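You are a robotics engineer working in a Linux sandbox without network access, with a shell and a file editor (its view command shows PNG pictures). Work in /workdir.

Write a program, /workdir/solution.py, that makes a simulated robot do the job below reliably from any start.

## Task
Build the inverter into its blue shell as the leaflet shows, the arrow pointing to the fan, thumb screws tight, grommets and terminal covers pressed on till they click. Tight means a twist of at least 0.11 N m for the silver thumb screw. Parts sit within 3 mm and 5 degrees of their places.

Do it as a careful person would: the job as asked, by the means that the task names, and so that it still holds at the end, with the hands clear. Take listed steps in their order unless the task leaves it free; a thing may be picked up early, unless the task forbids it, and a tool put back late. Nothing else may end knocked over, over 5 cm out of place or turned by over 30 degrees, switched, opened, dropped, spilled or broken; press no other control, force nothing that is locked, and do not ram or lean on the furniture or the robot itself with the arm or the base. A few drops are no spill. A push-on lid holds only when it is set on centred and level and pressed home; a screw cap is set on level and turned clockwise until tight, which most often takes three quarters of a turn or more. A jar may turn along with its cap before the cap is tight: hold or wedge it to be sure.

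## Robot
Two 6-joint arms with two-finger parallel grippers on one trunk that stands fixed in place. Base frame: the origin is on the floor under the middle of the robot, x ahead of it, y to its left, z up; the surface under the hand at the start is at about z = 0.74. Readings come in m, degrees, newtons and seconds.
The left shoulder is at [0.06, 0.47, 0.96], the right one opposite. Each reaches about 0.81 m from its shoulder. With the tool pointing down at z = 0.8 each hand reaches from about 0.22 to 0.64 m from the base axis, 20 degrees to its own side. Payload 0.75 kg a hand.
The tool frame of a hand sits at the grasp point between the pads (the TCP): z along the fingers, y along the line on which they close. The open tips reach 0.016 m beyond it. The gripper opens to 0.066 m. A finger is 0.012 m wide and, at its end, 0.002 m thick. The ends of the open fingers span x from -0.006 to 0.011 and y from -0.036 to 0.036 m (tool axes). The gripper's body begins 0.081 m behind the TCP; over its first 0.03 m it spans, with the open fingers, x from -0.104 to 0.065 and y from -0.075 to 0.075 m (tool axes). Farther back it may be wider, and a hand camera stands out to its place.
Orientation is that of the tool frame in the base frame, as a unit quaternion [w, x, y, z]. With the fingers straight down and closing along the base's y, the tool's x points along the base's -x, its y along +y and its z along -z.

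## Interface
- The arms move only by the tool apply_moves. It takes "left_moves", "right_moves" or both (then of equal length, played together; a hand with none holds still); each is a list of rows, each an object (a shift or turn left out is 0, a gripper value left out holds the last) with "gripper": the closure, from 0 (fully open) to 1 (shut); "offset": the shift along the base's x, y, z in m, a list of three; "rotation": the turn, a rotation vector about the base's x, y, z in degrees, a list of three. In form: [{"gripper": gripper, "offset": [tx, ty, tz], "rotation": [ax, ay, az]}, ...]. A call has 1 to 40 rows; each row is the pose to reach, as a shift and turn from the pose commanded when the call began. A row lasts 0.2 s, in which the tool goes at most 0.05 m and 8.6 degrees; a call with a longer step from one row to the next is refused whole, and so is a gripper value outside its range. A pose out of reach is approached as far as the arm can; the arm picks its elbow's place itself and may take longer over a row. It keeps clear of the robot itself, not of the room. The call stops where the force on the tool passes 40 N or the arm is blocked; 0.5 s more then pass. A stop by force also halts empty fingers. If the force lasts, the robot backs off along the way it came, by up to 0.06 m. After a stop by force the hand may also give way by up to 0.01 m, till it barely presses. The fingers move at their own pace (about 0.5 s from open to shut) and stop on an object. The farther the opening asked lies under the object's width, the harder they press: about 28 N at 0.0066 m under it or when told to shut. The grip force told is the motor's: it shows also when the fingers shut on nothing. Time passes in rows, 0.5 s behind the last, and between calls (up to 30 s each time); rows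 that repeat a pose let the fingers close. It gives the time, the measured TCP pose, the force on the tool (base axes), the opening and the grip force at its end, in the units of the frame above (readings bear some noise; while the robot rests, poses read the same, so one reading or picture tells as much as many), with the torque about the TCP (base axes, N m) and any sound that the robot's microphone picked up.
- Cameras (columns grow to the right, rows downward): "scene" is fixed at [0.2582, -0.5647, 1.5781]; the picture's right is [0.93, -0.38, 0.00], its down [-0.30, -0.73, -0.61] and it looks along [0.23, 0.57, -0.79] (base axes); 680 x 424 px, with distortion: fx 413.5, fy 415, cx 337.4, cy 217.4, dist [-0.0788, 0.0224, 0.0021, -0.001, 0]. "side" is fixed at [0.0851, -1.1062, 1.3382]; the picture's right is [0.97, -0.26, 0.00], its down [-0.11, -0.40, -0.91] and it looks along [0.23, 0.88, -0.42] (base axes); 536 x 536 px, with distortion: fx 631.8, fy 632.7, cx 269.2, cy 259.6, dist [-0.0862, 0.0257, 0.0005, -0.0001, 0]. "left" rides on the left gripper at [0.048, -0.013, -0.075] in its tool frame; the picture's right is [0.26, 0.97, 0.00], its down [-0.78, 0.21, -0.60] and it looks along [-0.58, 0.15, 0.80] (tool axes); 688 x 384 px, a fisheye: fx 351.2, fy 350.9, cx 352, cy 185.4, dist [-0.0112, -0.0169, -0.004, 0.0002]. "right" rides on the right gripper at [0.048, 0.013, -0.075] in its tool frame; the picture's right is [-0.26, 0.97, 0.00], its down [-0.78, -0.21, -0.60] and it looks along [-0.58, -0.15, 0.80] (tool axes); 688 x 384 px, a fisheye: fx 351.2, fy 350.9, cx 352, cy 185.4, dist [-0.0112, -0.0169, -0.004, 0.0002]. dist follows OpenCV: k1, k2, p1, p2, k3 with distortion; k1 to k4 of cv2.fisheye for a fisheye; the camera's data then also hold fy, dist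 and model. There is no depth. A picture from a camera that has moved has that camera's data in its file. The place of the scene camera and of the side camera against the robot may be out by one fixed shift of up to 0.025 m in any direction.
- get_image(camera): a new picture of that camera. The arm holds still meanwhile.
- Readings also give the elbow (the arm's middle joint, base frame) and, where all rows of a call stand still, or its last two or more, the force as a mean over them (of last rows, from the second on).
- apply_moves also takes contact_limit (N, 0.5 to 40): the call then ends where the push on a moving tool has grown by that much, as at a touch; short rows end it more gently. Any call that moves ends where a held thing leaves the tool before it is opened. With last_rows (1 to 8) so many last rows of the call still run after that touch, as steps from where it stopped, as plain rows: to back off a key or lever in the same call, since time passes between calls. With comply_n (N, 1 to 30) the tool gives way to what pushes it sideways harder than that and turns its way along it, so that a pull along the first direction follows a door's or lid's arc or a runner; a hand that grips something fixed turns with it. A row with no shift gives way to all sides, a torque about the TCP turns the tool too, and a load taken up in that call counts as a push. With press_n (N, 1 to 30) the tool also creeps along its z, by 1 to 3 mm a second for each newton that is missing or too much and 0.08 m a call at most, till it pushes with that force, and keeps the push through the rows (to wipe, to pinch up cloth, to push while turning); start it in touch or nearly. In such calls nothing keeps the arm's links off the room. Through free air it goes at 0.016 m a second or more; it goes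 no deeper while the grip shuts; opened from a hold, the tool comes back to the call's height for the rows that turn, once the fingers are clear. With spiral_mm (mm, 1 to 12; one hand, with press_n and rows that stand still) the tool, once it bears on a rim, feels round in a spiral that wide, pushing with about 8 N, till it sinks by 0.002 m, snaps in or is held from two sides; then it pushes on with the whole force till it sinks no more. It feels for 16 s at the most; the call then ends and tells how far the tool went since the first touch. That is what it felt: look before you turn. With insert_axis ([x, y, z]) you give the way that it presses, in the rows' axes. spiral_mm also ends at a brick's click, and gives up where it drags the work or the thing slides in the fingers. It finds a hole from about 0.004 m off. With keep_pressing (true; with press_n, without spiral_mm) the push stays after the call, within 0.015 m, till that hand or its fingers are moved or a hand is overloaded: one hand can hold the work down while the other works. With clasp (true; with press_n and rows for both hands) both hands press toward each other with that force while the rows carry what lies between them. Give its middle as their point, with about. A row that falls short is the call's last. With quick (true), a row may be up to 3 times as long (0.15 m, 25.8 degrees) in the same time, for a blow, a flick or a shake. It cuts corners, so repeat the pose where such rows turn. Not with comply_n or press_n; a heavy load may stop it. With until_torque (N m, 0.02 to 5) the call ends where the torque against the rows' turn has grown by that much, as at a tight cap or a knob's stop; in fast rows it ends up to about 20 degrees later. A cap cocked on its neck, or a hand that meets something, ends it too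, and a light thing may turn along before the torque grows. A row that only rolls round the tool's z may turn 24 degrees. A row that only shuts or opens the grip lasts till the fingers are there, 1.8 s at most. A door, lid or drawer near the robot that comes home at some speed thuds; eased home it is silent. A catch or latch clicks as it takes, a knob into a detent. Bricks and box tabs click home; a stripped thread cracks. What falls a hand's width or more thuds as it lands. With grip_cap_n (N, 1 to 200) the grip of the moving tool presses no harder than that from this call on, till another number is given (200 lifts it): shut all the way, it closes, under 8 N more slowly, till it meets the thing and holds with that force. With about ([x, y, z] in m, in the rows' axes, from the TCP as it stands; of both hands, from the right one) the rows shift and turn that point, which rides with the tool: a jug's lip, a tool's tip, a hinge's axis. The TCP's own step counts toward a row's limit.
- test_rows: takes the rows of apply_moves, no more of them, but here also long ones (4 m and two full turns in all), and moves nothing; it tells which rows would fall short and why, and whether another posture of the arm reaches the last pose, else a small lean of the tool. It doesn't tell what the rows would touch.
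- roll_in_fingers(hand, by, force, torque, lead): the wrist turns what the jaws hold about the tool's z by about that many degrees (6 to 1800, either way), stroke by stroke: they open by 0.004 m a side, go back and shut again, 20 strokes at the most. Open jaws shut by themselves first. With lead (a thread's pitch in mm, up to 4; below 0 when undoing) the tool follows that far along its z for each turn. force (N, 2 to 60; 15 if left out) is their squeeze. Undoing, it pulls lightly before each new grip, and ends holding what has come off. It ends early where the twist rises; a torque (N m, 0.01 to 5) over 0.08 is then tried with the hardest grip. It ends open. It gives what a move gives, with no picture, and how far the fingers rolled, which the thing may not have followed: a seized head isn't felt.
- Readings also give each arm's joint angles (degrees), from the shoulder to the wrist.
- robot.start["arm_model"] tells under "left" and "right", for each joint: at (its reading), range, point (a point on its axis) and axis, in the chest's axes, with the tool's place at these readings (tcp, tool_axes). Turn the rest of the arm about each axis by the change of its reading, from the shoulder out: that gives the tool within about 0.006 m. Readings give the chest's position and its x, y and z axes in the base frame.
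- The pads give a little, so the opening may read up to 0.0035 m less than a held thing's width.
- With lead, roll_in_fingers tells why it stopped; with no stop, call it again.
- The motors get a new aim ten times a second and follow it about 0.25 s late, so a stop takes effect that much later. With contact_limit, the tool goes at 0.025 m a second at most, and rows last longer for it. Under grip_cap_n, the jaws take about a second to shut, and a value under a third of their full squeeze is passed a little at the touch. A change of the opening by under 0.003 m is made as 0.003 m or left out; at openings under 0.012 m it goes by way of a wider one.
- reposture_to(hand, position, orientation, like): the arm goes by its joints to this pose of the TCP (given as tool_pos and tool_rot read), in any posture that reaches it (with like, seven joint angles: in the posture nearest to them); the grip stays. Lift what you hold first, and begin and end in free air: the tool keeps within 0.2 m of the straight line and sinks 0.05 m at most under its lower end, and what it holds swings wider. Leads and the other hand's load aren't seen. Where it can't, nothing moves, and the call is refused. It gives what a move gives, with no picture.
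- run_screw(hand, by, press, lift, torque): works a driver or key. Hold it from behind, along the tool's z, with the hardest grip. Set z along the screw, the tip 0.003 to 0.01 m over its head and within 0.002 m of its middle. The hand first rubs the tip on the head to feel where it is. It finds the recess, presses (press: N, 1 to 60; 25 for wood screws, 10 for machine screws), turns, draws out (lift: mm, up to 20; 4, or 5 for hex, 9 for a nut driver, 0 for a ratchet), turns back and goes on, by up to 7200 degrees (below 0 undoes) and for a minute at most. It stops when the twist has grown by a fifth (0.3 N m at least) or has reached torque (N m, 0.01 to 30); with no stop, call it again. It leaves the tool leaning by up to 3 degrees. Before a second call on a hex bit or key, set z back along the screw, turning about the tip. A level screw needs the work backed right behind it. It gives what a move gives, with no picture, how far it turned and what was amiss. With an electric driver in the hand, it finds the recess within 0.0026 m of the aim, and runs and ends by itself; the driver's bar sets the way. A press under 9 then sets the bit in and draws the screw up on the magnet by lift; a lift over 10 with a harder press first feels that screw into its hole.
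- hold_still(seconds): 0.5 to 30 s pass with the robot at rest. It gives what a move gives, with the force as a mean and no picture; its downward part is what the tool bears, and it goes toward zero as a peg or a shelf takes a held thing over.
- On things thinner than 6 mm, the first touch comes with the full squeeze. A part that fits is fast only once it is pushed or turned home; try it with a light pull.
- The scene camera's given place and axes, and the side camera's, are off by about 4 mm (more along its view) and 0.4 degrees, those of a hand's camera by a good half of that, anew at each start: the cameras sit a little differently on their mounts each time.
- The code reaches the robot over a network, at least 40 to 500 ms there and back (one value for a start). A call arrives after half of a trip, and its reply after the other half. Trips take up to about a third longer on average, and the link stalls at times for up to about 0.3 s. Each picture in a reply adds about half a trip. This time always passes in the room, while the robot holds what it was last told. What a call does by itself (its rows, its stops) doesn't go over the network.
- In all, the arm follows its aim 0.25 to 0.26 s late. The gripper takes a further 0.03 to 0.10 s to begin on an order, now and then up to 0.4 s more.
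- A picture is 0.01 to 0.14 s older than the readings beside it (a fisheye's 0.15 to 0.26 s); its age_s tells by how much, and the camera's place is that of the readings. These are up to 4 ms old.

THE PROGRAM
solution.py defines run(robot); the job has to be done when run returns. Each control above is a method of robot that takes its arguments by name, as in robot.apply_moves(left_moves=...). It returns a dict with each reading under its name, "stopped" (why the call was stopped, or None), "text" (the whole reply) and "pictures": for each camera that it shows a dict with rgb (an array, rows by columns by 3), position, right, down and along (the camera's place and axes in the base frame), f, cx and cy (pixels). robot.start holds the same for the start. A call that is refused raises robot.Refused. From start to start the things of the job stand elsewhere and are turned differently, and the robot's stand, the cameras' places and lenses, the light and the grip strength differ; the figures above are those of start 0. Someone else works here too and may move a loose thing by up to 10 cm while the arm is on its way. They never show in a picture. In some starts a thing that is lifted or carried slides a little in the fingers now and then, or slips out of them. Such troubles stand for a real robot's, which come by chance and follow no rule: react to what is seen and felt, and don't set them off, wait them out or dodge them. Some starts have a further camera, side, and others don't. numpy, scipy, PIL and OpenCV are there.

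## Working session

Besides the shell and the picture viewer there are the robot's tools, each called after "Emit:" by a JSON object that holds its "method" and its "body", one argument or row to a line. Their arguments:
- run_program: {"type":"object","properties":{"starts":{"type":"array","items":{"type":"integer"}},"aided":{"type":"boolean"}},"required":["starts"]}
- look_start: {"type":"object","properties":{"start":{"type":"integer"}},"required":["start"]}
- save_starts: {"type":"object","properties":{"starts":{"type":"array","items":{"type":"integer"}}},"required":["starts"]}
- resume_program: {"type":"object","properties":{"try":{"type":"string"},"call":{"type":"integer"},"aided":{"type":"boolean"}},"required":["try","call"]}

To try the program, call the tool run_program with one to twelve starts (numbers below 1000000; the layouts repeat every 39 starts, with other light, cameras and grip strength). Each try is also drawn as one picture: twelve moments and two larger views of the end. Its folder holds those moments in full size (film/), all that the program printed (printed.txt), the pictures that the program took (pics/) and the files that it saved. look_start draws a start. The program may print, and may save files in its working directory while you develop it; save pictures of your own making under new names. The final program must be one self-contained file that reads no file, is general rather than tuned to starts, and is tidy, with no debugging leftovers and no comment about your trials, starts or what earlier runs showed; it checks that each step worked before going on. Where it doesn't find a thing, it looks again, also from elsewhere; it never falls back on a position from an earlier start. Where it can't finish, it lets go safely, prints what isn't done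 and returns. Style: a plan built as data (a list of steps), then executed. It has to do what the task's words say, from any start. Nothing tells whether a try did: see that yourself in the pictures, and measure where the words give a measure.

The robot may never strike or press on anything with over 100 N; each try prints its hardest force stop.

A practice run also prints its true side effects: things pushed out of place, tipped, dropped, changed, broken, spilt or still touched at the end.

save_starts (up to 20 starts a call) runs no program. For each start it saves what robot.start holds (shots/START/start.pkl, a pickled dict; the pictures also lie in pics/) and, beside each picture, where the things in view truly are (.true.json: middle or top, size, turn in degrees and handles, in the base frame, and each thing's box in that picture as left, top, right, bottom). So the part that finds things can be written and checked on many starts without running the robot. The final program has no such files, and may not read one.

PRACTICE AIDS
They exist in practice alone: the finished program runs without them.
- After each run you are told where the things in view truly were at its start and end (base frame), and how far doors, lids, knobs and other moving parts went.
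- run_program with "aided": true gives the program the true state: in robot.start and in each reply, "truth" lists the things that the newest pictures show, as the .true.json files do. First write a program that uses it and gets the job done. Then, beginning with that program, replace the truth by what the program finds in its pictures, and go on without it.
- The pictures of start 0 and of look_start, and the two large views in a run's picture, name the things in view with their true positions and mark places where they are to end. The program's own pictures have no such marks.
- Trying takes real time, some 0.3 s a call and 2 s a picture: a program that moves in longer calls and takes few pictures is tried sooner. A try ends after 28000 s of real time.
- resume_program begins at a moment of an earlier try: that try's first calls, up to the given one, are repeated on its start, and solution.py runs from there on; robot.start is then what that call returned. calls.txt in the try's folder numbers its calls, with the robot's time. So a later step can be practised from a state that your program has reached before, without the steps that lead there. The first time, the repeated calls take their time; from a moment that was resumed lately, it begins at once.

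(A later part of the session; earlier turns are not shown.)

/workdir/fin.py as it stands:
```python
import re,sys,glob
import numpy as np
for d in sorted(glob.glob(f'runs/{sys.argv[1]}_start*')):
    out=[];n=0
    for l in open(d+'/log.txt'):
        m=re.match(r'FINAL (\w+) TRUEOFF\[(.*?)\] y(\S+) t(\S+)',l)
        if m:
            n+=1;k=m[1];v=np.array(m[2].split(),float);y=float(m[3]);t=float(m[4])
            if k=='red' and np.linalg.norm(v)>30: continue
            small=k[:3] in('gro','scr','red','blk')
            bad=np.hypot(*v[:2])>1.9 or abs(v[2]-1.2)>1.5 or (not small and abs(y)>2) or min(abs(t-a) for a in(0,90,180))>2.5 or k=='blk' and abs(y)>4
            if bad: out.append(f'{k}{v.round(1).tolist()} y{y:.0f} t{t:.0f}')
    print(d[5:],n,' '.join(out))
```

Emit:
{"method": "run_program", "body": {
  "starts": [273,275,276,279,281,282,284,285,286,288,290,294],
  "aided": true
}}

```text
start 273: the program ran to its end; ended at 2711 s after 1346 calls; force stops 0; side effects: none; picture: runs/059_start273/film.png
truly, at the start (base frame, m): blue lower shell middle [0.477, 0.053, 0.769], turned -45.0 degrees; pale green insulating liner middle [0.475, 0.295, 0.758], turned -90.0 degrees; tested circuit board middle [0.351, 0.291, 0.764], turned 5.0 degrees; pink thermal pad middle [0.56, 0.295, 0.758], turned -90.0 degrees; blue finned upper shell middle [0.344, -0.252, 0.761], turned -90.0 degrees; black fan end middle [0.52, -0.198, 0.771], turned -180.0 degrees; black outlet end middle [0.52, -0.27, 0.77], turned 0.0 degrees; black rubber grommet middle [0.395, 0.423, 0.749], turned 57.0 degrees; silver thumb screw middle [0.439, -0.211, 0.747], turned -124.0 degrees; black rubber grommet middle [0.27, -0.141, 0.749], turned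 172.0 degrees; silver thumb screw middle [0.265, -0.187, 0.747], turned -174.0 degrees; black rubber grommet middle [0.273, 0.22, 0.749], turned 153.0 degrees; silver thumb screw middle [0.673, -0.188, 0.747], turned 66.0 degrees; black rubber grommet middle [0.309, 0.071, 0.754], turned 85.0 degrees; silver thumb screw middle [0.598, -0.126, 0.747], turned 60.0 degrees; black terminal cover middle [0.645, -0.267, 0.749], turned -41.0 degrees
truly, at the end (base frame, m): blue lower shell middle [0.402, 0.025, 0.769], turned 91.0 degrees; pale green insulating liner middle [0.402, 0.024, 0.745], turned -89.0 degrees; tested circuit board middle [0.402, 0.024, 0.771], turned -179.0 degrees; pink thermal pad middle [0.373, 0.001, 0.797], turned 91.0 degrees; blue finned upper shell middle [0.402, 0.025, 0.791], turned 91.0 degrees; black fan end middle [0.404, -0.092, 0.771], turned 1.0 degrees; black outlet end middle [0.399, 0.131, 0.77], turned -179.0 degrees; black rubber grommet middle [0.464, -0.044, 0.75], turned 145.0 degrees; silver thumb screw middle [0.437, 0.127, 0.803], turned 173.0 degrees; black rubber grommet middle [0.461, 0.096, 0.75], turned 172.0 degrees; silver thumb screw middle [0.362, 0.125, 0.803], turned -180.0 degrees; black rubber grommet middle [0.342, -0.046, 0.75], turned -116.0 degrees; silver thumb screw middle [0.441, -0.075, 0.803], turned -87.0 degrees; black rubber grommet middle [0.339, 0.094, 0.75], turned -133.0 degrees; silver thumb screw middle [0.366, -0.077, 0.803], turned -116.0 degrees; black terminal cover middle [0.377, -0.105, 0.786], turned 180.0 degrees

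start 275: the program ran to its end; ended at 2638 s after 1378 calls; force stops 0; side effects: none; picture: runs/059_start275/film.png
truly, at the start (base frame, m): blue lower shell middle [0.554, 0.019, 0.769], turned 97.0 degrees; pale green insulating liner middle [0.475, 0.295, 0.758], turned -90.0 degrees; tested circuit board middle [0.331, 0.354, 0.764], turned 179.0 degrees; pink thermal pad middle [0.557, 0.293, 0.758], turned -86.0 degrees; blue finned upper shell middle [0.367, -0.339, 0.761], turned -88.0 degrees; black fan end middle [0.52, -0.198, 0.771], turned -180.0 degrees; black outlet end middle [0.52, -0.27, 0.77], turned 0.0 degrees; black rubber grommet middle [0.439, 0.076, 0.749], turned 33.0 degrees; silver thumb screw middle [0.386, 0.107, 0.747], turned 177.0 degrees; black rubber grommet middle [0.514, 0.185, 0.749], turned -157.0 degrees; silver thumb screw middle [0.405, -0.182, 0.747], turned -24.0 degrees; black rubber grommet middle [0.422, -0.094, 0.749], turned 115.0 degrees; silver thumb screw middle [0.281, 0.147, 0.747], turned -41.0 degrees; black rubber grommet middle [0.36, 0.198, 0.749], turned 175.0 degrees; silver thumb screw middle [0.417, -0.04, 0.747], turned -16.0 degrees; black terminal cover middle [0.704, -0.251, 0.749], turned -102.0 degrees
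truly, at the end (base frame, m): blue lower shell middle [0.395, 0.039, 0.769], turned 90.0 degrees; pale green insulating liner middle [0.395, 0.038, 0.745], turned -90.0 degrees; tested circuit board middle [0.395, 0.038, 0.771], turned -180.0 degrees; pink thermal pad middle [0.366, 0.016, 0.797], turned 90.0 degrees; blue finned upper shell middle [0.395, 0.038, 0.791], turned 90.0 degrees; black fan end middle [0.395, -0.078, 0.771], turned 0.0 degrees; black outlet end middle [0.395, 0.144, 0.77], turned -180.0 degrees; black rubber grommet middle [0.334, 0.109, 0.751], turned -56.0 degrees; silver thumb screw middle [0.433, -0.062, 0.803], turned 51.0 degrees; black rubber grommet middle [0.456, -0.031, 0.751], turned -72.0 degrees; silver thumb screw middle [0.358, -0.062, 0.803], turned -63.0 degrees; black rubber grommet middle [0.334, -0.031, 0.75], turned 176.0 degrees; silver thumb screw middle [0.432, 0.14, 0.803], turned 32.0 degrees; black rubber grommet middle [0.456, 0.109, 0.75], turned 85.0 degrees; silver thumb screw middle [0.357, 0.14, 0.803], turned 6.0 degrees; black terminal cover middle [0.368, -0.091, 0.786], turned 175.0 degrees

start 276: the program ran to its end; ended at 2783 s after 1387 calls; force stops 1, the hardest at 40 N; side effects: none; picture: runs/059_start276/film.png
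truly, at the start (base frame, m): blue lower shell middle [0.501, 0.026, 0.769], turned 30.0 degrees; pale green insulating liner middle [0.475, 0.295, 0.758], turned -90.0 degrees; tested circuit board middle [0.325, 0.265, 0.764], turned -176.0 degrees; pink thermal pad middle [0.559, 0.298, 0.758], turned -78.0 degrees; blue finned upper shell middle [0.356, -0.426, 0.761], turned 63.0 degrees; black fan end middle [0.52, -0.198, 0.771], turned -180.0 degrees; black outlet end middle [0.52, -0.27, 0.77], turned 0.0 degrees; black rubber grommet middle [0.323, -0.156, 0.749], turned -159.0 degrees; silver thumb screw middle [0.588, 0.191, 0.747], turned -175.0 degrees; black rubber grommet middle [0.599, 0.237, 0.749], turned -117.0 degrees; silver thumb screw middle [0.328, -0.22, 0.747], turned 125.0 degrees; black rubber grommet middle [0.397, -0.201, 0.749], turned -2.0 degrees; silver thumb screw middle [0.604, -0.15, 0.747], turned 39.0 degrees; black rubber grommet middle [0.516, 0.182, 0.749], turned -179.0 degrees; silver thumb screw middle [0.365, -0.127, 0.747], turned 143.0 degrees; black terminal cover middle [0.67, -0.284, 0.749], turned 90.0 degrees
truly, at the end (base frame, m): blue lower shell middle [0.397, 0.031, 0.769], turned 91.0 degrees; pale green insulating liner middle [0.396, 0.031, 0.745], turned 91.0 degrees; tested circuit board middle [0.397, 0.031, 0.771], turned -179.0 degrees; pink thermal pad middle [0.367, 0.01, 0.797], turned -89.0 degrees; blue finned upper shell middle [0.397, 0.031, 0.791], turned -89.0 degrees; black fan end middle [0.399, -0.086, 0.771], turned 1.0 degrees; black outlet end middle [0.396, 0.136, 0.77], turned -179.0 degrees; black rubber grommet middle [0.457, 0.102, 0.751], turned 165.0 degrees; silver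 thumb screw middle [0.433, 0.132, 0.803], turned 0.0 degrees; black rubber grommet middle [0.335, 0.1, 0.75], turned -45.0 degrees; silver thumb screw middle [0.361, -0.071, 0.803], turned -73.0 degrees; black rubber grommet middle [0.459, -0.038, 0.75], turned 0.0 degrees; silver thumb screw middle [0.436, -0.07, 0.803], turned -76.0 degrees; black rubber grommet middle [0.337, -0.04, 0.75], turned -83.0 degrees; silver thumb screw middle [0.358, 0.131, 0.803], turned -131.0 degrees; black terminal cover middle [0.372, -0.099, 0.786], turned -5.0 degrees

start 279: the program ran to its end; ended at 2936 s after 1357 calls; force stops 0; side effects: none; picture: runs/059_start279/film.png
truly, at the start (base frame, m): blue lower shell middle [0.44, 0.129, 0.769], turned 87.0 degrees; pale green insulating liner middle [0.475, 0.395, 0.758], turned -90.0 degrees; tested circuit board middle [0.35, 0.469, 0.764], turned 6.0 degrees; pink thermal pad middle [0.555, 0.394, 0.758], turned -90.0 degrees; blue finned upper shell middle [0.31, -0.187, 0.761], turned -88.0 degrees; black fan end middle [0.52, -0.099, 0.771], turned 180.0 degrees; black outlet end middle [0.52, -0.17, 0.77], turned 0.0 degrees; black rubber grommet middle [0.309, 0.349, 0.749], turned 127.0 degrees; silver thumb screw middle [0.276, 0.14, 0.747], turned 21.0 degrees; black rubber grommet middle [0.565, 0.231, 0.749], turned -113.0 degrees; silver thumb screw middle [0.288, 0.103, 0.747], turned -54.0 degrees; black rubber grommet middle [0.651, 0.334, 0.749], turned 121.0 degrees; silver thumb screw middle [0.552, 0.12, 0.747], turned -76.0 degrees; black rubber grommet middle [0.579, 0.028, 0.749], turned 72.0 degrees; silver thumb screw middle [0.434, -0.05, 0.747], turned -106.0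 degrees; black terminal cover middle [0.393, -0.187, 0.749], turned 63.0 degrees
truly, at the end (base frame, m): blue lower shell middle [0.399, 0.035, 0.769], turned 89.0 degrees; pale green insulating liner middle [0.399, 0.035, 0.745], turned 89.0 degrees; tested circuit board middle [0.399, 0.035, 0.771], turned 179.0 degrees; pink thermal pad middle [0.368, 0.014, 0.797], turned 89.0 degrees; blue finned upper shell middle [0.4, 0.035, 0.791], turned 89.0 degrees; black fan end middle [0.397, -0.082, 0.771], turned -1.0 degrees; black outlet end middle [0.402, 0.141, 0.77], turned 179.0 degrees; black rubber grommet middle [0.34, 0.107, 0.75], turned 137.0 degrees; silver thumb screw middle [0.439, 0.136, 0.803], turned 34.0 degrees; black rubber grommet middle [0.337, -0.033, 0.75], turned -22.0 degrees; silver thumb screw middle [0.435, -0.066, 0.803], turned -108.0 degrees; black rubber grommet middle [0.462, 0.104, 0.75], turned 151.0 degrees; silver thumb screw middle [0.36, -0.065, 0.803], turned -98.0 degrees; black rubber grommet middle [0.459, -0.036, 0.75], turned 111.0 degrees; silver thumb screw middle [0.364, 0.137, 0.803], turned -174.0 degrees; black terminal cover middle [0.37, -0.094, 0.786], turned 178.0 degrees

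start 281: the program ran to its end; ended at 2611 s after 1383 calls; force stops 0; side effects: none; picture: runs/059_start281/film.png
truly, at the start (base frame, m): blue lower shell middle [0.46, 0.02, 0.769], turned -90.0 degrees; pale green insulating liner middle [0.475, 0.295, 0.758], turned -90.0 degrees; tested circuit board middle [0.36, 0.331, 0.764], turned -172.0 degrees; pink thermal pad middle [0.56, 0.295, 0.758], turned -90.0 degrees; blue finned upper shell middle [0.325, -0.26, 0.761], turned -113.0 degrees; black fan end middle [0.52, -0.199, 0.771], turned 180.0 degrees; black outlet end middle [0.52, -0.27, 0.77], turned 0.0 degrees; black rubber grommet middle [0.272, -0.01, 0.749], turned -24.0 degrees; silver thumb screw middle [0.352, -0.08, 0.747], turned -71.0 degrees; black rubber grommet middle [0.454, 0.173, 0.749], turned 124.0 degrees; silver thumb screw middle [0.56, -0.021, 0.747], turned 27.0 degrees; black rubber grommet middle [0.243, 0.244, 0.749], turned 69.0 degrees; silver thumb screw middle [0.448, -0.35, 0.747], turned 26.0 degrees; black rubber grommet middle [0.345, 0.176, 0.749], turned -70.0 degrees; silver thumb screw middle [0.257, 0.167, 0.747], turned -178.0 degrees; black terminal cover middle [0.526, -0.131, 0.749], turned -79.0 degrees
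truly, at the end (base frame, m): blue lower shell middle [0.419, -0.009, 0.769], turned 99.0 degrees; pale green insulating liner middle [0.42, -0.008, 0.745], turned -81.0 degrees; tested circuit board middle [0.419, -0.008, 0.771], turned -170.0 degrees; pink thermal pad middle [0.393, -0.034, 0.797], turned 99.0 degrees; blue finned upper shell middle [0.419, -0.009, 0.791], turned 99.0 degrees; black fan end middle [0.438, -0.124, 0.771], turned 10.0 degrees; black outlet end middle [0.402, 0.096, 0.77], turned -171.0 degrees; black rubber grommet middle [0.468, 0.07, 0.75], turned 53.0 degrees; silver thumb screw middle [0.472, -0.102, 0.803], turned -95.0 degrees; black rubber grommet middle [0.37, -0.088, 0.75], turned -135.0 degrees; silver thumb screw middle [0.398, -0.114, 0.803], turned 127.0 degrees; black rubber grommet middle [0.347, 0.05, 0.75], turned 60.0 degrees; silver thumb screw middle [0.439, 0.097, 0.803], turned -119.0 degrees; black rubber grommet middle [0.491, -0.068, 0.75], turned -154.0 degrees; silver thumb screw middle [0.365, 0.085, 0.803], turned 31.0 degrees; black terminal cover middle [0.413, -0.142, 0.785], turned -171.0 degrees

start 282: the program ran to its end; ended at 3081 s after 1541 calls; force stops 0; side effects: none; picture: runs/059_start282/film.png
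truly, at the start (base frame, m): blue lower shell middle [0.41, -0.03, 0.769], turned -90.0 degrees; pale green insulating liner middle [0.425, 0.245, 0.758], turned -90.0 degrees; tested circuit board middle [0.295, 0.28, 0.764], turned 3.0 degrees; pink thermal pad middle [0.51, 0.245, 0.758], turned -90.0 degrees; blue finned upper shell middle [0.302, -0.332, 0.761], turned -84.0 degrees; black fan end middle [0.47, -0.249, 0.771], turned 180.0 degrees; black outlet end middle [0.47, -0.32, 0.77], turned 0.0 degrees; black rubber grommet middle [0.535, -0.065, 0.749], turned 121.0 degrees; silver thumb screw middle [0.367, -0.18, 0.747], turned 47.0 degrees; black rubber grommet middle [0.311, 0.13, 0.749], turned 40.0 degrees; silver thumb screw middle [0.23, -0.097, 0.747], turned 158.0 degrees; black rubber grommet middle [0.21, 0.047, 0.749], turned 29.0 degrees; silver thumb screw middle [0.386, -0.227, 0.747], turned -3.0 degrees; black rubber grommet middle [0.305, -0.095, 0.749], turned 112.0 degrees; silver thumb screw middle [0.448, -0.4, 0.747], turned -94.0 degrees; black terminal cover middle [0.665, -0.214, 0.749], turned -140.0 degrees
truly, at the end (base frame, m): blue lower shell middle [0.411, -0.028, 0.769], turned 95.0 degrees; pale green insulating liner middle [0.411, -0.029, 0.745], turned -85.0 degrees; tested circuit board middle [0.41, -0.028, 0.771], turned -175.0 degrees; pink thermal pad middle [0.383, -0.053, 0.797], turned -84.0 degrees; blue finned upper shell middle [0.411, -0.029, 0.791], turned 95.0 degrees; black fan end middle [0.421, -0.145, 0.771], turned 5.0 degrees; black outlet end middle [0.401, 0.077, 0.77], turned -175.0 degrees; black rubber grommet middle [0.343, 0.036, 0.75], turned 128.0 degrees; silver thumb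 screw middle [0.383, -0.132, 0.803], turned 106.0 degrees; black rubber grommet middle [0.357, -0.103, 0.749], turned -84.0 degrees; silver thumb screw middle [0.364, 0.069, 0.803], turned 3.0 degrees; black rubber grommet middle [0.478, -0.092, 0.75], turned -159.0 degrees; silver thumb screw middle [0.439, 0.076, 0.803], turned 108.0 degrees; black rubber grommet middle [0.465, 0.047, 0.751], turned 176.0 degrees; silver thumb screw middle [0.458, -0.125, 0.803], turned -80.0 degrees; black terminal cover middle [0.396, -0.16, 0.786], turned 8.0 degrees

start 284: the program ran to its end; ended at 2309 s after 1300 calls; force stops 0; side effects: none; picture: runs/059_start284/film.png
truly, at the start (base frame, m): blue lower shell middle [0.496, 0.054, 0.769], turned -76.0 degrees; pale green insulating liner middle [0.475, 0.295, 0.758], turned -90.0 degrees; tested circuit board middle [0.322, 0.28, 0.764], turned -88.0 degrees; pink thermal pad middle [0.566, 0.293, 0.758], turned -89.0 degrees; blue finned upper shell middle [0.373, -0.324, 0.761], turned -90.0 degrees; black fan end middle [0.52, -0.199, 0.771], turned 180.0 degrees; black outlet end middle [0.52, -0.27, 0.77], turned 0.0 degrees; black rubber grommet middle [0.367, 0.186, 0.749], turned 41.0 degrees; silver thumb screw middle [0.279, 0.098, 0.747], turned -125.0 degrees; black rubber grommet middle [0.372, 0.116, 0.749], turned 151.0 degrees; silver thumb screw middle [0.283, -0.181, 0.747], turned 67.0 degrees; black rubber grommet middle [0.284, 0.037, 0.749], turned -114.0 degrees; silver thumb screw middle [0.518, -0.124, 0.747], turned 25.0 degrees; black rubber grommet middle [0.248, -0.132, 0.749], turned 131.0 degrees; silver thumb screw middle [0.612, -0.335, 0.747], turned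 160.0 degrees; black terminal cover middle [0.458, -0.448, 0.749], turned -27.0 degrees
truly, at the end (base frame, m): blue lower shell middle [0.395, 0.025, 0.769], turned 90.0 degrees; pale green insulating liner middle [0.395, 0.025, 0.745], turned -90.0 degrees; tested circuit board middle [0.395, 0.026, 0.771], turned 180.0 degrees; pink thermal pad middle [0.365, 0.005, 0.797], turned -90.0 degrees; blue finned upper shell middle [0.395, 0.026, 0.791], turned 90.0 degrees; black fan end middle [0.395, -0.092, 0.771], turned 0.0 degrees; black outlet end middle [0.395, 0.131, 0.77], turned -180.0 degrees; black rubber grommet middle [0.456, 0.095, 0.75], turned -47.0 degrees; silver thumb screw middle [0.433, 0.126, 0.803], turned 162.0 degrees; black rubber grommet middle [0.456, -0.045, 0.75], turned -120.0 degrees; silver thumb screw middle [0.358, -0.076, 0.803], turned -156.0 degrees; black rubber grommet middle [0.334, 0.095, 0.75], turned 69.0 degrees; silver thumb screw middle [0.433, -0.076, 0.803], turned 139.0 degrees; black rubber grommet middle [0.334, -0.045, 0.75], turned -124.0 degrees; silver thumb screw middle [0.358, 0.126, 0.803], turned -134.0 degrees; black terminal cover middle [0.368, -0.104, 0.786], turned 8.0 degrees

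start 285: the program ran to its end; ended at 4287 s after 2273 calls; force stops 2, the hardest at 40 N; side effects: none; picture: runs/059_start285/film.png
truly, at the start (base frame, m): blue lower shell middle [0.41, -0.03, 0.769], turned -90.0 degrees; pale green insulating liner middle [0.425, 0.245, 0.758], turned -90.0 degrees; tested circuit board middle [0.27, 0.278, 0.764], turned 16.0 degrees; pink thermal pad middle [0.496, 0.244, 0.752], turned -94.0 degrees; blue finned upper shell middle [0.28, -0.358, 0.761], turned 101.0 degrees; black fan end middle [0.47, -0.248, 0.771], turned -180.0 degrees; black outlet end middle [0.47, -0.32, 0.77], turned 0.0 degrees; black rubber grommet middle [0.577, -0.033, 0.749], turned 151.0 degrees; silver thumb screw middle [0.484, 0.118, 0.747], turned -162.0 degrees; black rubber grommet middle [0.389, -0.236, 0.749], turned -135.0 degrees; silver thumb screw middle [0.281, 0.123, 0.747], turned -76.0 degrees; black rubber grommet middle [0.521, 0.015, 0.749], turned 97.0 degrees; silver thumb screw middle [0.364, -0.185, 0.747], turned 161.0 degrees; black rubber grommet middle [0.29, -0.044, 0.749], turned 158.0 degrees; silver thumb screw middle [0.521, 0.077, 0.747], turned 161.0 degrees; black terminal cover middle [0.654, -0.254, 0.749], turned -30.0 degrees
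truly, at the end (base frame, m): blue lower shell middle [0.385, -0.048, 0.769], turned 97.0 degrees; pale green insulating liner middle [0.385, -0.048, 0.745], turned -83.0 degrees; tested circuit board middle [0.384, -0.047, 0.771], turned -173.0 degrees; pink thermal pad middle [0.357, -0.072, 0.797], turned -83.0 degrees; blue finned upper shell middle [0.384, -0.049, 0.791], turned 97.0 degrees; black fan end middle [0.399, -0.164, 0.771], turned 7.0 degrees; black outlet end middle [0.372, 0.057, 0.77], turned -173.0 degrees; black rubber grommet middle [0.333, -0.125, 0.75], turned 113.0 degrees; silver thumb screw middle [0.539, -0.119, 0.751], turned 168.0 degrees; black rubber grommet middle [0.437, 0.029, 0.75], turned -37.0 degrees; silver thumb screw middle [0.41, 0.057, 0.803], turned -151.0 degrees; black rubber grommet middle [0.454, -0.11, 0.75], turned -3.0 degrees; silver thumb screw middle [0.36, -0.153, 0.803], turned -40.0 degrees; black rubber grommet middle [0.316, 0.014, 0.75], turned -4.0 degrees; silver thumb screw middle [0.335, 0.048, 0.803], turned 19.0 degrees; black terminal cover middle [0.373, -0.18, 0.786], turned -166.0 degrees
FAILED thumb screw the thumb screw meets nothing where it should

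start 286: the program ran to its end; ended at 3239 s after 1700 calls; force stops 0; side effects: none; picture: runs/059_start286/film.png
truly, at the start (base frame, m): blue lower shell middle [0.555, 0.084, 0.769], turned 4.0 degrees; pale green insulating liner middle [0.525, 0.345, 0.758], turned -90.0 degrees; tested circuit board middle [0.397, 0.397, 0.764], turned 162.0 degrees; pink thermal pad middle [0.611, 0.342, 0.758], turned -83.0 degrees; blue finned upper shell middle [0.452, -0.268, 0.761], turned 97.0 degrees; black fan end middle [0.57, -0.149, 0.771], turned 180.0 degrees; black outlet end middle [0.57, -0.22, 0.77], turned 0.0 degrees; black rubber grommet middle [0.493, 0.218, 0.749], turned -29.0 degrees; silver thumb screw middle [0.379, 0.257, 0.747], turned -47.0 degrees; black rubber grommet middle [0.422, 0.197, 0.749], turned -155.0 degrees; silver thumb screw middle [0.485, -0.07, 0.747], turned 67.0 degrees; black rubber grommet middle [0.405, 0.062, 0.749], turned -117.0 degrees; silver thumb screw middle [0.325, -0.097, 0.747], turned 52.0 degrees; black rubber grommet middle [0.535, 0.223, 0.749], turned -14.0 degrees; silver thumb screw middle [0.43, -0.047, 0.747], turned 52.0 degrees; black terminal cover middle [0.606, -0.047, 0.749], turned -86.0 degrees
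truly, at the end (base frame, m): blue lower shell middle [0.445, 0.005, 0.769], turned 90.0 degrees; pale green insulating liner middle [0.446, 0.004, 0.745], turned 90.0 degrees; tested circuit board middle [0.445, 0.005, 0.771], turned 180.0 degrees; pink thermal pad middle [0.417, -0.017, 0.797], turned -90.0 degrees; blue finned upper shell middle [0.445, 0.005, 0.791], turned 90.0 degrees; black fan end middle [0.444, -0.112, 0.771], turned 0.0 degrees; black outlet end middle [0.446, 0.111, 0.77], turned 180.0 degrees; black rubber grommet middle [0.384, -0.065, 0.75], turned 63.0 degrees; silver thumb screw middle [0.408, 0.106, 0.803], turned 50.0 degrees; black rubber grommet middle [0.506, -0.065, 0.75], turned 115.0 degrees; silver thumb screw middle [0.483, 0.106, 0.803], turned 27.0 degrees; black rubber grommet middle [0.385, 0.075, 0.75], turned -30.0 degrees; silver thumb screw middle [0.407, -0.096, 0.803], turned -81.0 degrees; black rubber grommet middle [0.507, 0.075, 0.749], turned 166.0 degrees; silver thumb screw middle [0.482, -0.096, 0.803], turned -51.0 degrees; black terminal cover middle [0.417, -0.125, 0.786], turned 178.0 degrees

start 288: the program ran to its end; ended at 2853 s after 1493 calls; force stops 0; side effects: none; picture: runs/059_start288/film.png
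truly, at the start (base frame, m): blue lower shell middle [0.446, 0.021, 0.769], turned -25.0 degrees; pale green insulating liner middle [0.425, 0.245, 0.758], turned -90.0 degrees; tested circuit board middle [0.298, 0.286, 0.764], turned -30.0 degrees; pink thermal pad middle [0.495, 0.244, 0.751], turned -87.0 degrees; blue finned upper shell middle [0.292, -0.337, 0.761], turned -89.0 degrees; black fan end middle [0.47, -0.249, 0.771], turned 180.0 degrees; black outlet end middle [0.47, -0.32, 0.77], turned 0.0 degrees; black rubber grommet middle [0.26, 0.137, 0.749], turned -95.0 degrees; silver thumb screw middle [0.44, -0.13, 0.747], turned -149.0 degrees; black rubber grommet middle [0.509, 0.163, 0.749], turned 0.0 degrees; silver thumb screw middle [0.31, -0.173, 0.747], turned 19.0 degrees; black rubber grommet middle [0.232, -0.007, 0.749], turned -72.0 degrees; silver thumb screw middle [0.333, -0.122, 0.747], turned 154.0 degrees; black rubber grommet middle [0.499, -0.168, 0.749], turned -122.0 degrees; silver thumb screw middle [0.202, -0.091, 0.747], turned 177.0 degrees; black terminal cover middle [0.556, -0.233, 0.749], turned -91.0 degrees
truly, at the end (base frame, m): blue lower shell middle [0.392, -0.061, 0.769], turned 115.0 degrees; pale green insulating liner middle [0.393, -0.06, 0.745], turned 115.0 degrees; tested circuit board middle [0.393, -0.061, 0.771], turned -155.0 degrees; pink thermal pad middle [0.375, -0.093, 0.797], turned -65.0 degrees; blue finned upper shell middle [0.392, -0.062, 0.791], turned -65.0 degrees; black fan end middle [0.442, -0.167, 0.771], turned 25.0 degrees; black outlet end middle [0.348, 0.035, 0.77], turned -155.0 degrees; black rubber grommet middle [0.367, -0.15, 0.75], turned -165.0 degrees;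 silver thumb screw middle [0.384, 0.046, 0.803], turned 143.0 degrees; black rubber grommet middle [0.418, 0.028, 0.751], turned -62.0 degrees; silver thumb screw middle [0.469, -0.137, 0.803], turned -94.0 degrees; black rubber grommet middle [0.308, -0.023, 0.75], turned 130.0 degrees; silver thumb screw middle [0.316, 0.015, 0.803], turned -106.0 degrees; black rubber grommet middle [0.477, -0.099, 0.75], turned 172.0 degrees; silver thumb screw middle [0.401, -0.168, 0.803], turned -68.0 degrees; black terminal cover middle [0.423, -0.19, 0.786], turned 32.0 degrees

start 290: the program ran to its end; ended at 3322 s after 1750 calls; force stops 0; side effects: none; picture: runs/059_start290/film.png
truly, at the start (base frame, m): blue lower shell middle [0.595, 0.055, 0.769], turned 119.0 degrees; pale green insulating liner middle [0.575, 0.295, 0.758], turned -90.0 degrees; tested circuit board middle [0.423, 0.301, 0.764], turned 82.0 degrees; pink thermal pad middle [0.665, 0.295, 0.758], turned -95.0 degrees; blue finned upper shell middle [0.43, -0.304, 0.761], turned -81.0 degrees; black fan end middle [0.62, -0.199, 0.771], turned 180.0 degrees; black outlet end middle [0.62, -0.27, 0.77], turned 0.0 degrees; black rubber grommet middle [0.439, -0.103, 0.747], turned -92.0 degrees; silver thumb screw middle [0.441, 0.036, 0.747], turned -123.0 degrees; black rubber grommet middle [0.434, -0.043, 0.747], turned 62.0 degrees; silver thumb screw middle [0.383, -0.019, 0.747], turned 151.0 degrees; black rubber grommet middle [0.537, -0.271, 0.749], turned -15.0 degrees; silver thumb screw middle [0.498, -0.107, 0.747], turned 176.0 degrees; black rubber grommet middle [0.374, 0.094, 0.749], turned -154.0 degrees; silver thumb screw middle [0.71,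 -0.232, 0.747], turned 108.0 degrees; black terminal cover middle [0.685, -0.409, 0.749], turned 29.0 degrees
truly, at the end (base frame, m): blue lower shell middle [0.502, 0.097, 0.769], turned 91.0 degrees; pale green insulating liner middle [0.502, 0.097, 0.745], turned -89.0 degrees; tested circuit board middle [0.501, 0.097, 0.771], turned -179.0 degrees; pink thermal pad middle [0.471, 0.075, 0.797], turned 91.0 degrees; blue finned upper shell middle [0.501, 0.098, 0.791], turned 91.0 degrees; black fan end middle [0.504, -0.02, 0.771], turned 1.0 degrees; black outlet end middle [0.499, 0.203, 0.77], turned -179.0 degrees; black rubber grommet middle [0.564, 0.029, 0.75], turned 75.0 degrees; silver thumb screw middle [0.466, -0.004, 0.803], turned 106.0 degrees; black rubber grommet middle [0.442, 0.026, 0.75], turned 48.0 degrees; silver thumb screw middle [0.541, -0.003, 0.803], turned -114.0 degrees; black rubber grommet middle [0.439, 0.166, 0.751], turned 118.0 degrees; silver thumb screw middle [0.462, 0.198, 0.803], turned -176.0 degrees; black rubber grommet middle [0.561, 0.169, 0.75], turned -65.0 degrees; silver thumb screw middle [0.537, 0.199, 0.803], turned 84.0 degrees; black terminal cover middle [0.478, -0.034, 0.785], turned 1.0 degrees

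start 294: the program ran to its end; ended at 2725 s after 1377 calls; force stops 0; side effects: none; picture: runs/059_start294/film.png
truly, at the start (base frame, m): blue lower shell middle [0.44, 0.165, 0.769], turned -78.0 degrees; pale green insulating liner middle [0.425, 0.395, 0.758], turned -90.0 degrees; tested circuit board middle [0.323, 0.475, 0.764], turned -3.0 degrees; pink thermal pad middle [0.509, 0.398, 0.758], turned -93.0 degrees; blue finned upper shell middle [0.303, -0.192, 0.761], turned -86.0 degrees; black fan end middle [0.47, -0.099, 0.771], turned 180.0 degrees; black outlet end middle [0.47, -0.17, 0.77], turned 0.0 degrees; black rubber grommet middle [0.215, 0.339, 0.749], turned -62.0 degrees; silver thumb screw middle [0.226, 0.386, 0.747], turned -79.0 degrees; black rubber grommet middle [0.273, 0.34, 0.749], turned -134.0 degrees; silver thumb screw middle [0.583, 0.186, 0.747], turned 176.0 degrees; black rubber grommet middle [0.308, 0.166, 0.749], turned 38.0 degrees; silver thumb screw middle [0.593, 0.075, 0.747], turned 55.0 degrees; black rubber grommet middle [0.219, -0.043, 0.749], turned 17.0 degrees; silver thumb screw middle [0.288, 0.066, 0.747], turned 141.0 degrees; black terminal cover middle [0.554, -0.186, 0.749], turned -118.0 degrees
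truly, at the end (base frame, m): blue lower shell middle [0.383, 0.073, 0.769], turned 101.0 degrees; pale green insulating liner middle [0.383, 0.073, 0.745], turned 101.0 degrees; tested circuit board middle [0.383, 0.073, 0.771], turned -169.0 degrees; pink thermal pad middle [0.358, 0.045, 0.797], turned 101.0 degrees; blue finned upper shell middle [0.383, 0.072, 0.791], turned 101.0 degrees; black fan end middle [0.406, -0.042, 0.771], turned 11.0 degrees; black outlet end middle [0.363, 0.176, 0.77], turned -169.0 degrees; black rubber grommet middle [0.31, 0.129, 0.75], turned -36.0 degrees; silver thumb screw middle [0.439, -0.019, 0.803], turned 170.0 degrees; black rubber grommet middle [0.337, -0.008, 0.75], turned 56.0 degrees; silver thumb screw middle [0.327, 0.164, 0.803], turned -53.0 degrees; black rubber grommet middle [0.43, 0.153, 0.75], turned -41.0 degrees; silver thumb screw middle [0.366, -0.034, 0.803], turned -74.0 degrees; black rubber grommet middle [0.457, 0.016, 0.75], turned -153.0 degrees; silver thumb screw middle [0.401, 0.179, 0.803], turned 47.0 degrees; black terminal cover middle [0.382, -0.06, 0.786], turned -169.0 degrees
```

```bash
cd /workdir; cat tb.sh; W=150 ./tb.sh 059 | grep -v "torque grew" | cut -c1-190; python fin.py 059 | cut -c1-220
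```

```text
#!/bin/bash
# tb.sh RUN : troubles per start
for d in /workdir/runs/$1_start*; do echo "## $(basename $d) $(grep STEP $d/log.txt | awk '{printf "%s:%s ", substr($2,1,3), $NF}')"
grep -nE "TROUBLE|FAILED" $d/log.txt | grep -v "torque grew\|no place to look" | sed -E "s/: the force on the tool.*one/ F/; s/; the commanded pose is now the measured one//; s/ < _run_code.*//" | sed -E "s/ +TROUBLE \(['\"](the |there is )?/ /; s/['\"],\) @ / @/; s/(play|steer|glide|carry_out|run|__enter__|<module>)( < |$)//g; s/ < /</g" | cut -c1-${W:-105} | awk '{k=$0; sub(/^[0-9]+:/,"",k); if(k==p){printf " +%s",substr($0,1,index($0,":")-1)}else{printf "\n%s",$0}; p=k} END{print ""}' | grep .; done
## 059_start273 gro:705 lin:767 cir:841 the:972 fan:1031 out:1359 upp:1483 thu:2526 red:2615 bla:2702 
445: outlet end does not go in @work_in<insert<slide_in<
## 059_start275 gro:962 lin:1028 cir:1096 the:1143 fan:1207 out:1306 upp:1410 thu:2449 red:2546 bla:2629 
83: circuit board has been moved @observe<look_at<inspect<find<survey<
## 059_start276 gro:938 lin:1127 cir:1192 the:1233 fan:1291 out:1395 upp:1551 thu:2599 red:2680 bla:2774 
131: left hand was stopped in row 7 (left hand) F @spy<push<press<poke<press_home<
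139: grommet is not where it was @sight<close_in<pick<fetch<
221: right hand was stopped in row 6 (right hand): the arm was blocked @go<travel<approach<insert<put_down<shift_part
377: liner is not to be seen in its place @confirm<check_liner<
## 059_start279 gro:800 lin:868 cir:1043 the:1095 fan:1169 out:1290 upp:1460 thu:2732 red:2831 bla:2925 
## 059_start281 gro:739 lin:797 cir:857 the:971 fan:1034 out:1124 upp:1227 thu:2399 red:2513 bla:2602 
252: left hand was kept back by the robot's own limits @nudge<settle<close_in<pick<fetch +262
547: fingers did not shut on the thumb screw as they should @close_in<pick<fetch<
632: thumb screw is not where it was @sight<close_in<pick<shift_part<fetch<
719: right hand was stopped in row 6 (right hand): the held thing left the tool @lift<pick<shift_part<set_aside<<genexpr>
## 059_start282 gro:1078 lin:1290 cir:1389 the:1512 fan:1571 out:1639 the:1686 upp:1823 thu:2876 red:2979 bla:3071 
413: liner is not to be seen in its place @confirm<check_liner<
619: thermal pad does not sit right @check_fit<review<
## 059_start284 gro:636 lin:702 cir:761 the:804 fan:850 out:936 upp:1063 thu:2140 red:2222 bla:2300 
465: thumb screw is not where it was @sight<close_in<pick<fetch<
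## 059_start285 gro:775 lin:848 cir:904 the:1075 fan:1136 out:1198 upp:1306 thu:4112 red:4192 bla:4278 
124: thumb screw is not where it was @sight<close_in<pick<shift_part<set_aside<stand_case<
819: thumb screw meets nothing where it should @touch_down<stand_screw<
877: right hand has not got where it was sent @touch_down<stand_screw<
945: thumb screw meets nothing where it should @touch_down<stand_screw<
1023: thumb screw has turned in the fingers @aim<work_in<stand_screw<
1079: fingers did not shut on the thumb screw as they should @close_in<pick<fetch<
1103: thumb screw meets nothing where it should @touch_down<stand_screw<
1129: thumb screw lies otherwise than it seemed @close_in<pick<shift_part<fetch< +1147
1199: thumb screw has turned in the fingers @aim<work_in<stand_screw<
1271: thumb screw meets nothing where it should @touch_down<stand_screw<
1333: right hand was stopped in row 6 (right hand) F @touch_down<stand_screw<
1421: thumb screw meets nothing where it should @touch_down<stand_screw< +1505
1567: right hand was stopped in row 6 (right hand) F @touch_down<stand_screw<
1638: thumb screw has turned in the fingers @aim<work_in<stand_screw<
1697: thumb screw lies otherwise than it seemed @close_in<pick<fetch<
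1747: thumb screw meets nothing where it should @touch_down<stand_screw<
1748:FAILED thumb screw the thumb screw meets nothing where it should
## 059_start286 gro:905 lin:1296 cir:1356 the:1705 fan:1764 out:1892 upp:1977 thu:3052 red:3138 bla:3229 
380: liner is not to be seen in its place @confirm<check_liner<
399: liner is not where it was @sight<close_in<pick<fetch<
441: liner is not to be seen in its place @confirm<check_liner< +481
## 059_start288 gro:690 lin:850 cir:910 the:1190 fan:1260 out:1326 upp:1457 thu:2661 red:2751 bla:2844 
263: liner is not to be seen in its place @confirm<check_liner<
362: thumb screw is not where it was @sight<close_in<pick<shift_part<set_aside<set_aside<stand_case<
## 059_start290 gro:1315 lin:1437 cir:1502 the:1650 fan:1723 out:1820 upp:1926 thu:3131 red:3223 bla:3313 
583: lower shell has been moved @observe<look_at<locate_case<slide<stand_case
1009: no way to bring the thumb screw @fetch<
## 059_start294 gro:851 lin:920 cir:978 the:1025 fan:1081 out:1178 upp:1348 thu:2481 red:2624 bla:2716 
059_start273 16 
059_start275 16 blk[0.9, -0.1, 1.6] y-5 t88 gro1[0.0, -0.0, 2.8] y18 t0 gro2[0.0, 0.0, 2.8] y34 t0
059_start276 16 blk[1.4, 0.2, 1.6] y-6 t88 gro0[-0.1, -0.2, 2.8] y-16 t0
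059_start279 16 
059_start281 16 
059_start282 16 gro1[0.0, 0.7, 2.8] y-9 t0
059_start284 16 pad[2.0, 0.2, 1.8] y0 t0 blk[1.9, -0.1, 1.6] y8 t88
059_start285 15 blk[1.3, 0.9, 1.6] y7 t88
059_start286 16 
059_start288 16 blk[0.9, -0.7, 1.6] y7 t88 gro2[-0.3, -0.2, 2.8] y3 t0
059_start290 16 gro2[0.1, 0.8, 2.8] y27 t0
059_start294 16 
```

```bash
cd /workdir; F='s/ (gro|strip|rack|stand|fan|out|up|red|blk|liner|board|pad)[0-9]?:[0-9.]+(\/[0-9.]+|\([0-9]+\))//g; s/the force on the tool passed its limit//; s/\(the readings.*//'; sed -n '795,880p' runs/059_start285/log.txt | sed -E "$F" | grep -v "^CHECK" | cut -c1-165
```

```text
  entered 0.0 [ 0.6  1.   1.4 -1.   1.6 -4.7] F [-1.1  1.1  0.3] gap 13.3
 o278 l scr1:0.34/2.1 low:0.78/2.1 |
  sunk True [ 1.   0.  -0.6 -2.6  4.2 -0.1] F [ 2.  -2.1 -0.2] gap 13.1
== t=2092 c=1136 cpu=229 seek scr1
 o279 l low:0.49/1.5 scr0:1.00/2.2 |
  search thumb screw 0.80/169@0.333,0.128
== t=2094 c=1138 cpu=230 inspect thumb screw [329.3 121.9 747.4] -0.0
 o280 l low:0.51/0.9 | 
  match thumb screw 0.76
  fit [0.38] []
 o281 l low:0.96/0.6 | 
  match thumb screw 0.78
  fit [0.45] []
  -> scr1[327. 124. 747.] y114 t90 true[329. 125. 751.] y22.0 t180
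  sought scr1[327. 124. 747.] y114 t90 true[329. 125. 751.] y22.0 t180
== t=2101 c=1142 cpu=231 take scr1[327. 124. 747.] y114 t90 left tilt 45 w 13.6 q [  35.1   51.3   80.3   37.2   79.  -139.7]
 o282 l scr1:0.62/1.1 low:0.66/1.2 | 
 o283 l scr1:0.51/0.3 low:0.64/0.4 | 
 s n=0 left=0.68 [ 0.4  0.2 -0.5  0.   0.  -0.3]
  shut 13.4 [ 0.4  0.3 -0.4  0.   0.1  0. ] scr1[327. 124. 747.] y-66 t90 true[329. 125. 751.] y22.0 t180
 o284 l low:0.59/0.4 | scr1:0.25(52)
  inhand 13.4 [ 0.  -0.6  0.   0.1  0.   0. ]
== t=2123 c=1151 cpu=234 bring scr1 to seat [ 437.9 -143.1  809.3] q [  63.9   62.4   44.6  -32.4   35.6 -134.6]
 o285 l low:0.64/5.8 | scr1:0.23(56)
   TROUBLE ('the thumb screw meets nothing where it should',) @ touch_down < stand_screw < carry_out < run < <module> < _run_code
== t=2143 c=1160 cpu=235 put back scr1 [ 0.  -0.6  0.   0.1  0.   0. ]
== t=2143 c=1160 cpu=235 bring scr1 to bench [505.   55.  747.4] q [  31.3   55.    72.5   60.    44.2 -102. ]
 o286 l low:0.75/4.9 scr2:0.60/4.1 | scr1:0.34(56)
 o287 l low:0.82/0.7 | scr1:0.31(59) scr2:0.14(29)
 s n=1 left=0.79 [ 1.6 -1.3  3.4 -0.2 -0.   0. ]
  entered 0.0 [ 0.8 -0.8  0.4  0.1  0.3  0.2] F [-6.   4.2 -1. ] gap 13.4
 o288 l low:0.77/0.1 | scr1:0.31(52)
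  sunk True [ 0.8 -0.8  0.4  0.   0.3  0.2] F [-6.   4.2 -1. ] gap 13.4
== t=2162 c=1170 cpu=237 seek scr1
 o289 r low:0.81/5.4 scr0:1.00/4.8 scr2:1.00/3.5 | 
  search thumb screw 0.82/172@0.509,0.053
== t=2172 c=1174 cpu=238 inspect thumb screw [507.1  47.  747.4] -0.0
 o290 r low:0.94/0.9 scr2:1.00/0.9 | 
  match thumb screw 0.77
  fit [0.35] []
 o291 l low:0.76/2.8 scr2:0.73/1.3 |
  match thumb screw 0.76
  fit [0.48] []
  -> scr1[506.  48. 747.] y155 t90 true[507.  51. 751.] y89.0 t180
  sought scr1[506.  48. 747.] y155 t90 true[507.  51. 751.] y89.0 t180
 o292 r low:0.95/2.1 scr3:1.00/2.7 |
  located low[386. -46. 777.] y97 t0 -> low[387. -48. 777.] y97 t0 true[386. -48. 769.] y97.0 t0
== t=2195 c=1182 cpu=242 plan
== t=2195 c=1182 cpu=243 take scr1[506.  48. 747.] y155 t90 right tilt -125 w 13.6 q [ 46.1  64.3  47.6  19.   36.  -32.8]
 o293 r scr1:0.52/1.0 | low:0.32(56) scr2:0.32(28)
 o294 r scr1:0.43/2.4 | low:0.27(55)
 s n=2 left=0.45 [-0.5 -0.3 -0.  -0.6  0.3 -0.4]
  shut 13.4 [-0.8  0.2  0.  -0.3  0.3 -0.2] scr1[506.  45. 747.] y151 t90 true[507.  51. 751.] y89.0 t180
 o295 r scr1:0.37/2.5 scr2:0.54/0.2 | low:0.24(25)
  inhand 13.4 [ 0.2 -2.9 -0.5  0.3 -0.1 -0.1]
== t=2217 c=1193 cpu=245 bring scr1 to bench [ 575.  -400.   747.4] q [ 20.2  57.3  61.5 -33.6  77.5 121.1]
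 o296 r scr1:0.49/1.8 | 
 o297 r scr1:0.44/0.1 | 
 s n=1 left=0.61 [ 1.5 -0.2  1.8  0.5 -0.2 -0.1]
  entered 0.0 [ 1.  -0.7 -1.7  0.3  0.2  0. ] F [ 3.2  1.6 -1.1] gap 13.4
 o298 r scr1:0.42/0.1 | 
  sunk True [ 0.9 -0.7 -1.5  0.3  0.2  0. ] F [ 3.2  1.6 -1.1] gap 13.4
== t=2236 c=1203 cpu=245 seek scr1
 o299 r | 
  search thumb screw 0.89/186@0.575,-0.408 -0.44/-56@0.468,-0.452
== t=2240 c=1205 cpu=245 inspect thumb screw [ 578.6 -402.4  747.4] -0.0
 o300 r | 
  match thumb screw 0.82
  fit [0.49] []
  -> scr1[ 582. -400.  747.] y-42 t90 true[ 575. -403.  751.] y-62.0 t180
  sought scr1[ 582. -400.  747.] y-42 t90 true[ 575. -403.  751.] y-62.0 t180
== t=2242 c=1207 cpu=246 take scr1[ 582. -400.  747.] y-42 t90 right tilt 55 w 13.6 q [ -2.9  40.1  98.6  58.   31.  -99.9]
 o301 r scr1:0.50/0.9 | 
 o302 r scr1:0.52/4.7 | low:0.28(39)
 s n=1 left=0.95 [-0.3 -1.  -0.1 -0.   0.2  0.3]
  shut 13.3 [-0.2 -1.  -0.   0.   0.1  0.3] scr1[ 579. -402.  747.] y133 t90 true[ 575. -403.  751.] y-62.0 t180
 o303 r scr1:0.70/1.0 low:0.74/1.6 | 
  inhand 13.3 [  0.    2.   -0.9 -25.7   0.2   0. ]
== t=2262 c=1217 cpu=247 bring scr1 to seat [ 436.9 -142.9  809.3] q [17.3 65.2 64.4 70.  98.8 46. ]
 o304 r scr1:0.49/0.6 low:0.68/1.1 scr2:0.49/1.1 scr3:0.73/1.0 | scr0:0.32(84)
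   TROUBLE ('the right hand has not got where it was sent',) @ steer < glide < touch_down < stand_screw < carry_out < run
== t=2273 c=1220 cpu=248 put back scr1 [ -0.1   1.5  -0.8 -26.2   0.8  -0.2]
== t=2273 c=1220 cpu=248 bring scr1 to bench [ 540.  -155.   747.4] q [34.9 53.8 61.3 -5.6 57.7 35.5]
 o305 r scr1:0.42/0.4 | 
```

```bash
cd /workdir && F='s/ (gro|strip|rack|stand|fan|out|up|red|blk|scr|board|pad)[0-9]?:[0-9.]+(\/[0-9.]+|\([0-9]+\))//g'; for x in 276:377 282:413 286:380 288:263; do s=${x%:*}; n=${x#*:}; echo "-- $s"; sed -n "$((n-14)),$((n+10))p" runs/059_start$s/log.txt | sed -E "$F" | grep -v "^CHECK\| s n=\|search\|match" | cut -c1-150; done
```

```text
-- 276
== t=957 c=466 cpu=117 bring liner to seat [409.4  28.6 743.4] q [ 54.7  55.3  57.2   1.4  69.1 -35. ]
 o130 l liner:0.79/0.2 low:0.91/0.5 |
 o131 l liner:0.87/0.5 low:0.94/0.4 |
 o132 l liner:0.86/0.1 low:0.94/0.2 |
  entered 0.008 [ 1.7  2.   5.   1.1 -0.  -0.3] F [ 0.7  0.5 -2. ] gap 0.0
  rub 1 from -1.0 [ 1.5  1.1 -7.2  0.2 -0.5 -0.4] F [ 0.6 -0.9  3.9] gap 0.0
 o133 l low:0.58/3.8 | liner:0.00(246)
 o134 l low:0.52/1.1 | liner:0.05(335)
 o135 l low:0.54/0.1 | liner:0.04(334)
 o136 r low:0.75/1.9 | liner:0.01(179)
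 o137 r low:0.62/2.2 | liner:0.00(300)
  result liner False [0. 0. 0. 0. 0. 0.] TRUEOFF[-38.5  -9.   27.6] y-5 t0
   TROUBLE ('the liner is not to be seen in its place',) @ confirm < check_liner < carry_out < run < <module> < _run_code < _run_module_as_main
 o138 r low:0.68/1.8 |
  located low[409.  31. 770.] y93 t0 -> low[409.  31. 770.] y93 t0 true[409.  31. 769.] y93.0 t0
== t=1030 c=494 cpu=124 seek liner
 o139 r low:0.69/0.4 |
== t=1033 c=496 cpu=125 inspect liner [496.   30.2 742. ] -0.0
 o140 r low:0.65/1.1 |
  fit [] [0.04]
 o141 l low:0.53/2.2 |
-- 282
== t=1098 c=526 cpu=128 bring liner to seat [390.5 -27.  743.1] q [ 56.4  62.9  42.2   3.6  80.9 130.9]
 o160 l liner:0.87/0.1 low:0.53/2.1 | 
 o161 l liner:0.87/0.0 low:0.81/0.5 | 
 o162 l liner:0.94/0.0 low:0.79/0.2 | 
  entered 0.008 [ 1.3  2.1  3.6  0.2 -0.3  0.2] F [ 5.9 -8.5 -1.5] gap 0.0
  rub 1 from -0.5 [ 0.7 -0.2 -7.2 -0.  -0.3 -0.3] F [ 3.5 -4.8  4.3] gap 0.0
 o163 l low:0.48/19.1 | liner:0.00(52)
 o164 l | liner:0.01(344) low:0.08(529)
 o165 l | liner:0.00(344) low:0.03(527)
 o166 l | liner:0.03(517) low:0.06(666)
 o167 l | liner:0.01(382) low:0.05(551)
  result liner False [0. 0. 0. 0. 0. 0.] TRUEOFF[ 5.7 -5.7  6.5] y-1 t2
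   TROUBLE ('the liner is not to be seen in its place',) @ confirm < check_liner < carry_out < run < <module> < _run_code < _run_module_as_main
 o168 l | low:0.05(704)
  located low[409. -30. 770.] y75 t0 -> low[444. -35. 770.] y75 t0 true[440. -33. 769.] y75.0 t0
== t=1165 c=556 cpu=135 seek liner
 o169 l low:0.76/0.3 |
== t=1169 c=558 cpu=136 inspect liner [453.3 -32.3 744.2] 0.0022
 o170 l low:0.76/0.3 | 
  fit [0.67] []
-- 286
== t=923 c=476 cpu=127 bring liner to seat [458.1 122.1 743.1] q [ 43.4  47.9  72.2   2.   63.4 -47.9]
 o148 l liner:0.96/0.1 low:0.94/0.2 | 
 o149 l liner:0.96/0.0 low:0.95/0.6 | 
 o150 l liner:0.96/0.0 low:0.99/0.2 | 
  entered 0.008 [-1.1 -1.   6.1  0.3  0.5 -0.4] F [ 2.3 -1.5  0. ] gap 0.0
  rub 1 from -0.4 [ 0.9 -1.1 -6.2 -0.2 -0.3 -0.6] F [ 3.5 -2.2  2. ] gap 0.0
 o151 l | liner:0.00(52) low:0.19(102)
 o152 l low:0.64/4.7 | liner:0.00(360)
 o153 l low:0.63/0.3 | liner:0.00(343)
 o154 l low:0.74/0.9 | liner:0.01(373)
 o155 l low:0.76/0.2 |
  result liner False [0. 0. 0. 0. 0. 0.] TRUEOFF[ -6.7 -19.1  17.5] y8 t22
   TROUBLE ('the liner is not to be seen in its place',) @ confirm < check_liner < carry_out < run < <module> < _run_code < _run_module_as_main
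 o156 l low:0.70/0.7 | 
  located low[459. 126. 770.] y89 t0 -> low[459. 126. 770.] y89 t0 true[460. 125. 769.] y89.0 t0
== t=988 c=507 cpu=133 seek liner
 o157 l low:0.67/0.2 | 
== t=992 c=509 cpu=134 inspect liner [479.1 121.9 760.6] 0.0026
 o158 l low:0.68/0.4 | 
  fit [0.56] []
-- 288
 o86 l liner:0.80/0.1 low:0.91/1.5 |
 o87 l liner:0.95/0.1 low:0.98/0.5 | 
 o88 l liner:0.95/0.1 low:0.98/0.3 | 
  entered 0.008 [-1.4  2.8  5.2  0.7  0.2  0.1] F [ 1.9 -2.3 -0.6] gap 0.0
  rub 1 from -2.5 [-0.9  3.3 -7.8  0.8  0.1 -0.1] F [ 0.3 -0.3  7.7] gap 0.0
   !! 745.2 heard: thud
 o89 l low:0.92/8.3 | liner:0.00(57)
 o90 l low:0.84/1.2 | liner:0.00(370)
 o91 l low:0.82/0.2 | liner:0.00(368)
 o92 l low:0.66/0.8 | liner:0.00(574)
 o93 l low:0.82/0.3 | liner:0.03(365)
  result liner False [0. 0. 0. 0. 0. 0.] TRUEOFF[-4.4 24.9 19.5] y-7 t25
   TROUBLE ('the liner is not to be seen in its place',) @ confirm < check_liner < carry_out < run < <module> < _run_code < _run_module_as_main
 o94 l low:0.83/1.5 | 
  located low[398.  63. 770.] y179 t0 -> low[398.  63. 770.] y179 t0 true[397.  62. 769.] y179.0 t0
== t=779 c=370 cpu=98 seek liner
 o95 l low:0.82/0.3 | 
== t=783 c=372 cpu=98 inspect liner [403.2  35.3 761. ] 0.003
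 o96 l low:0.80/0.5 |
  fit [0.89] []
```

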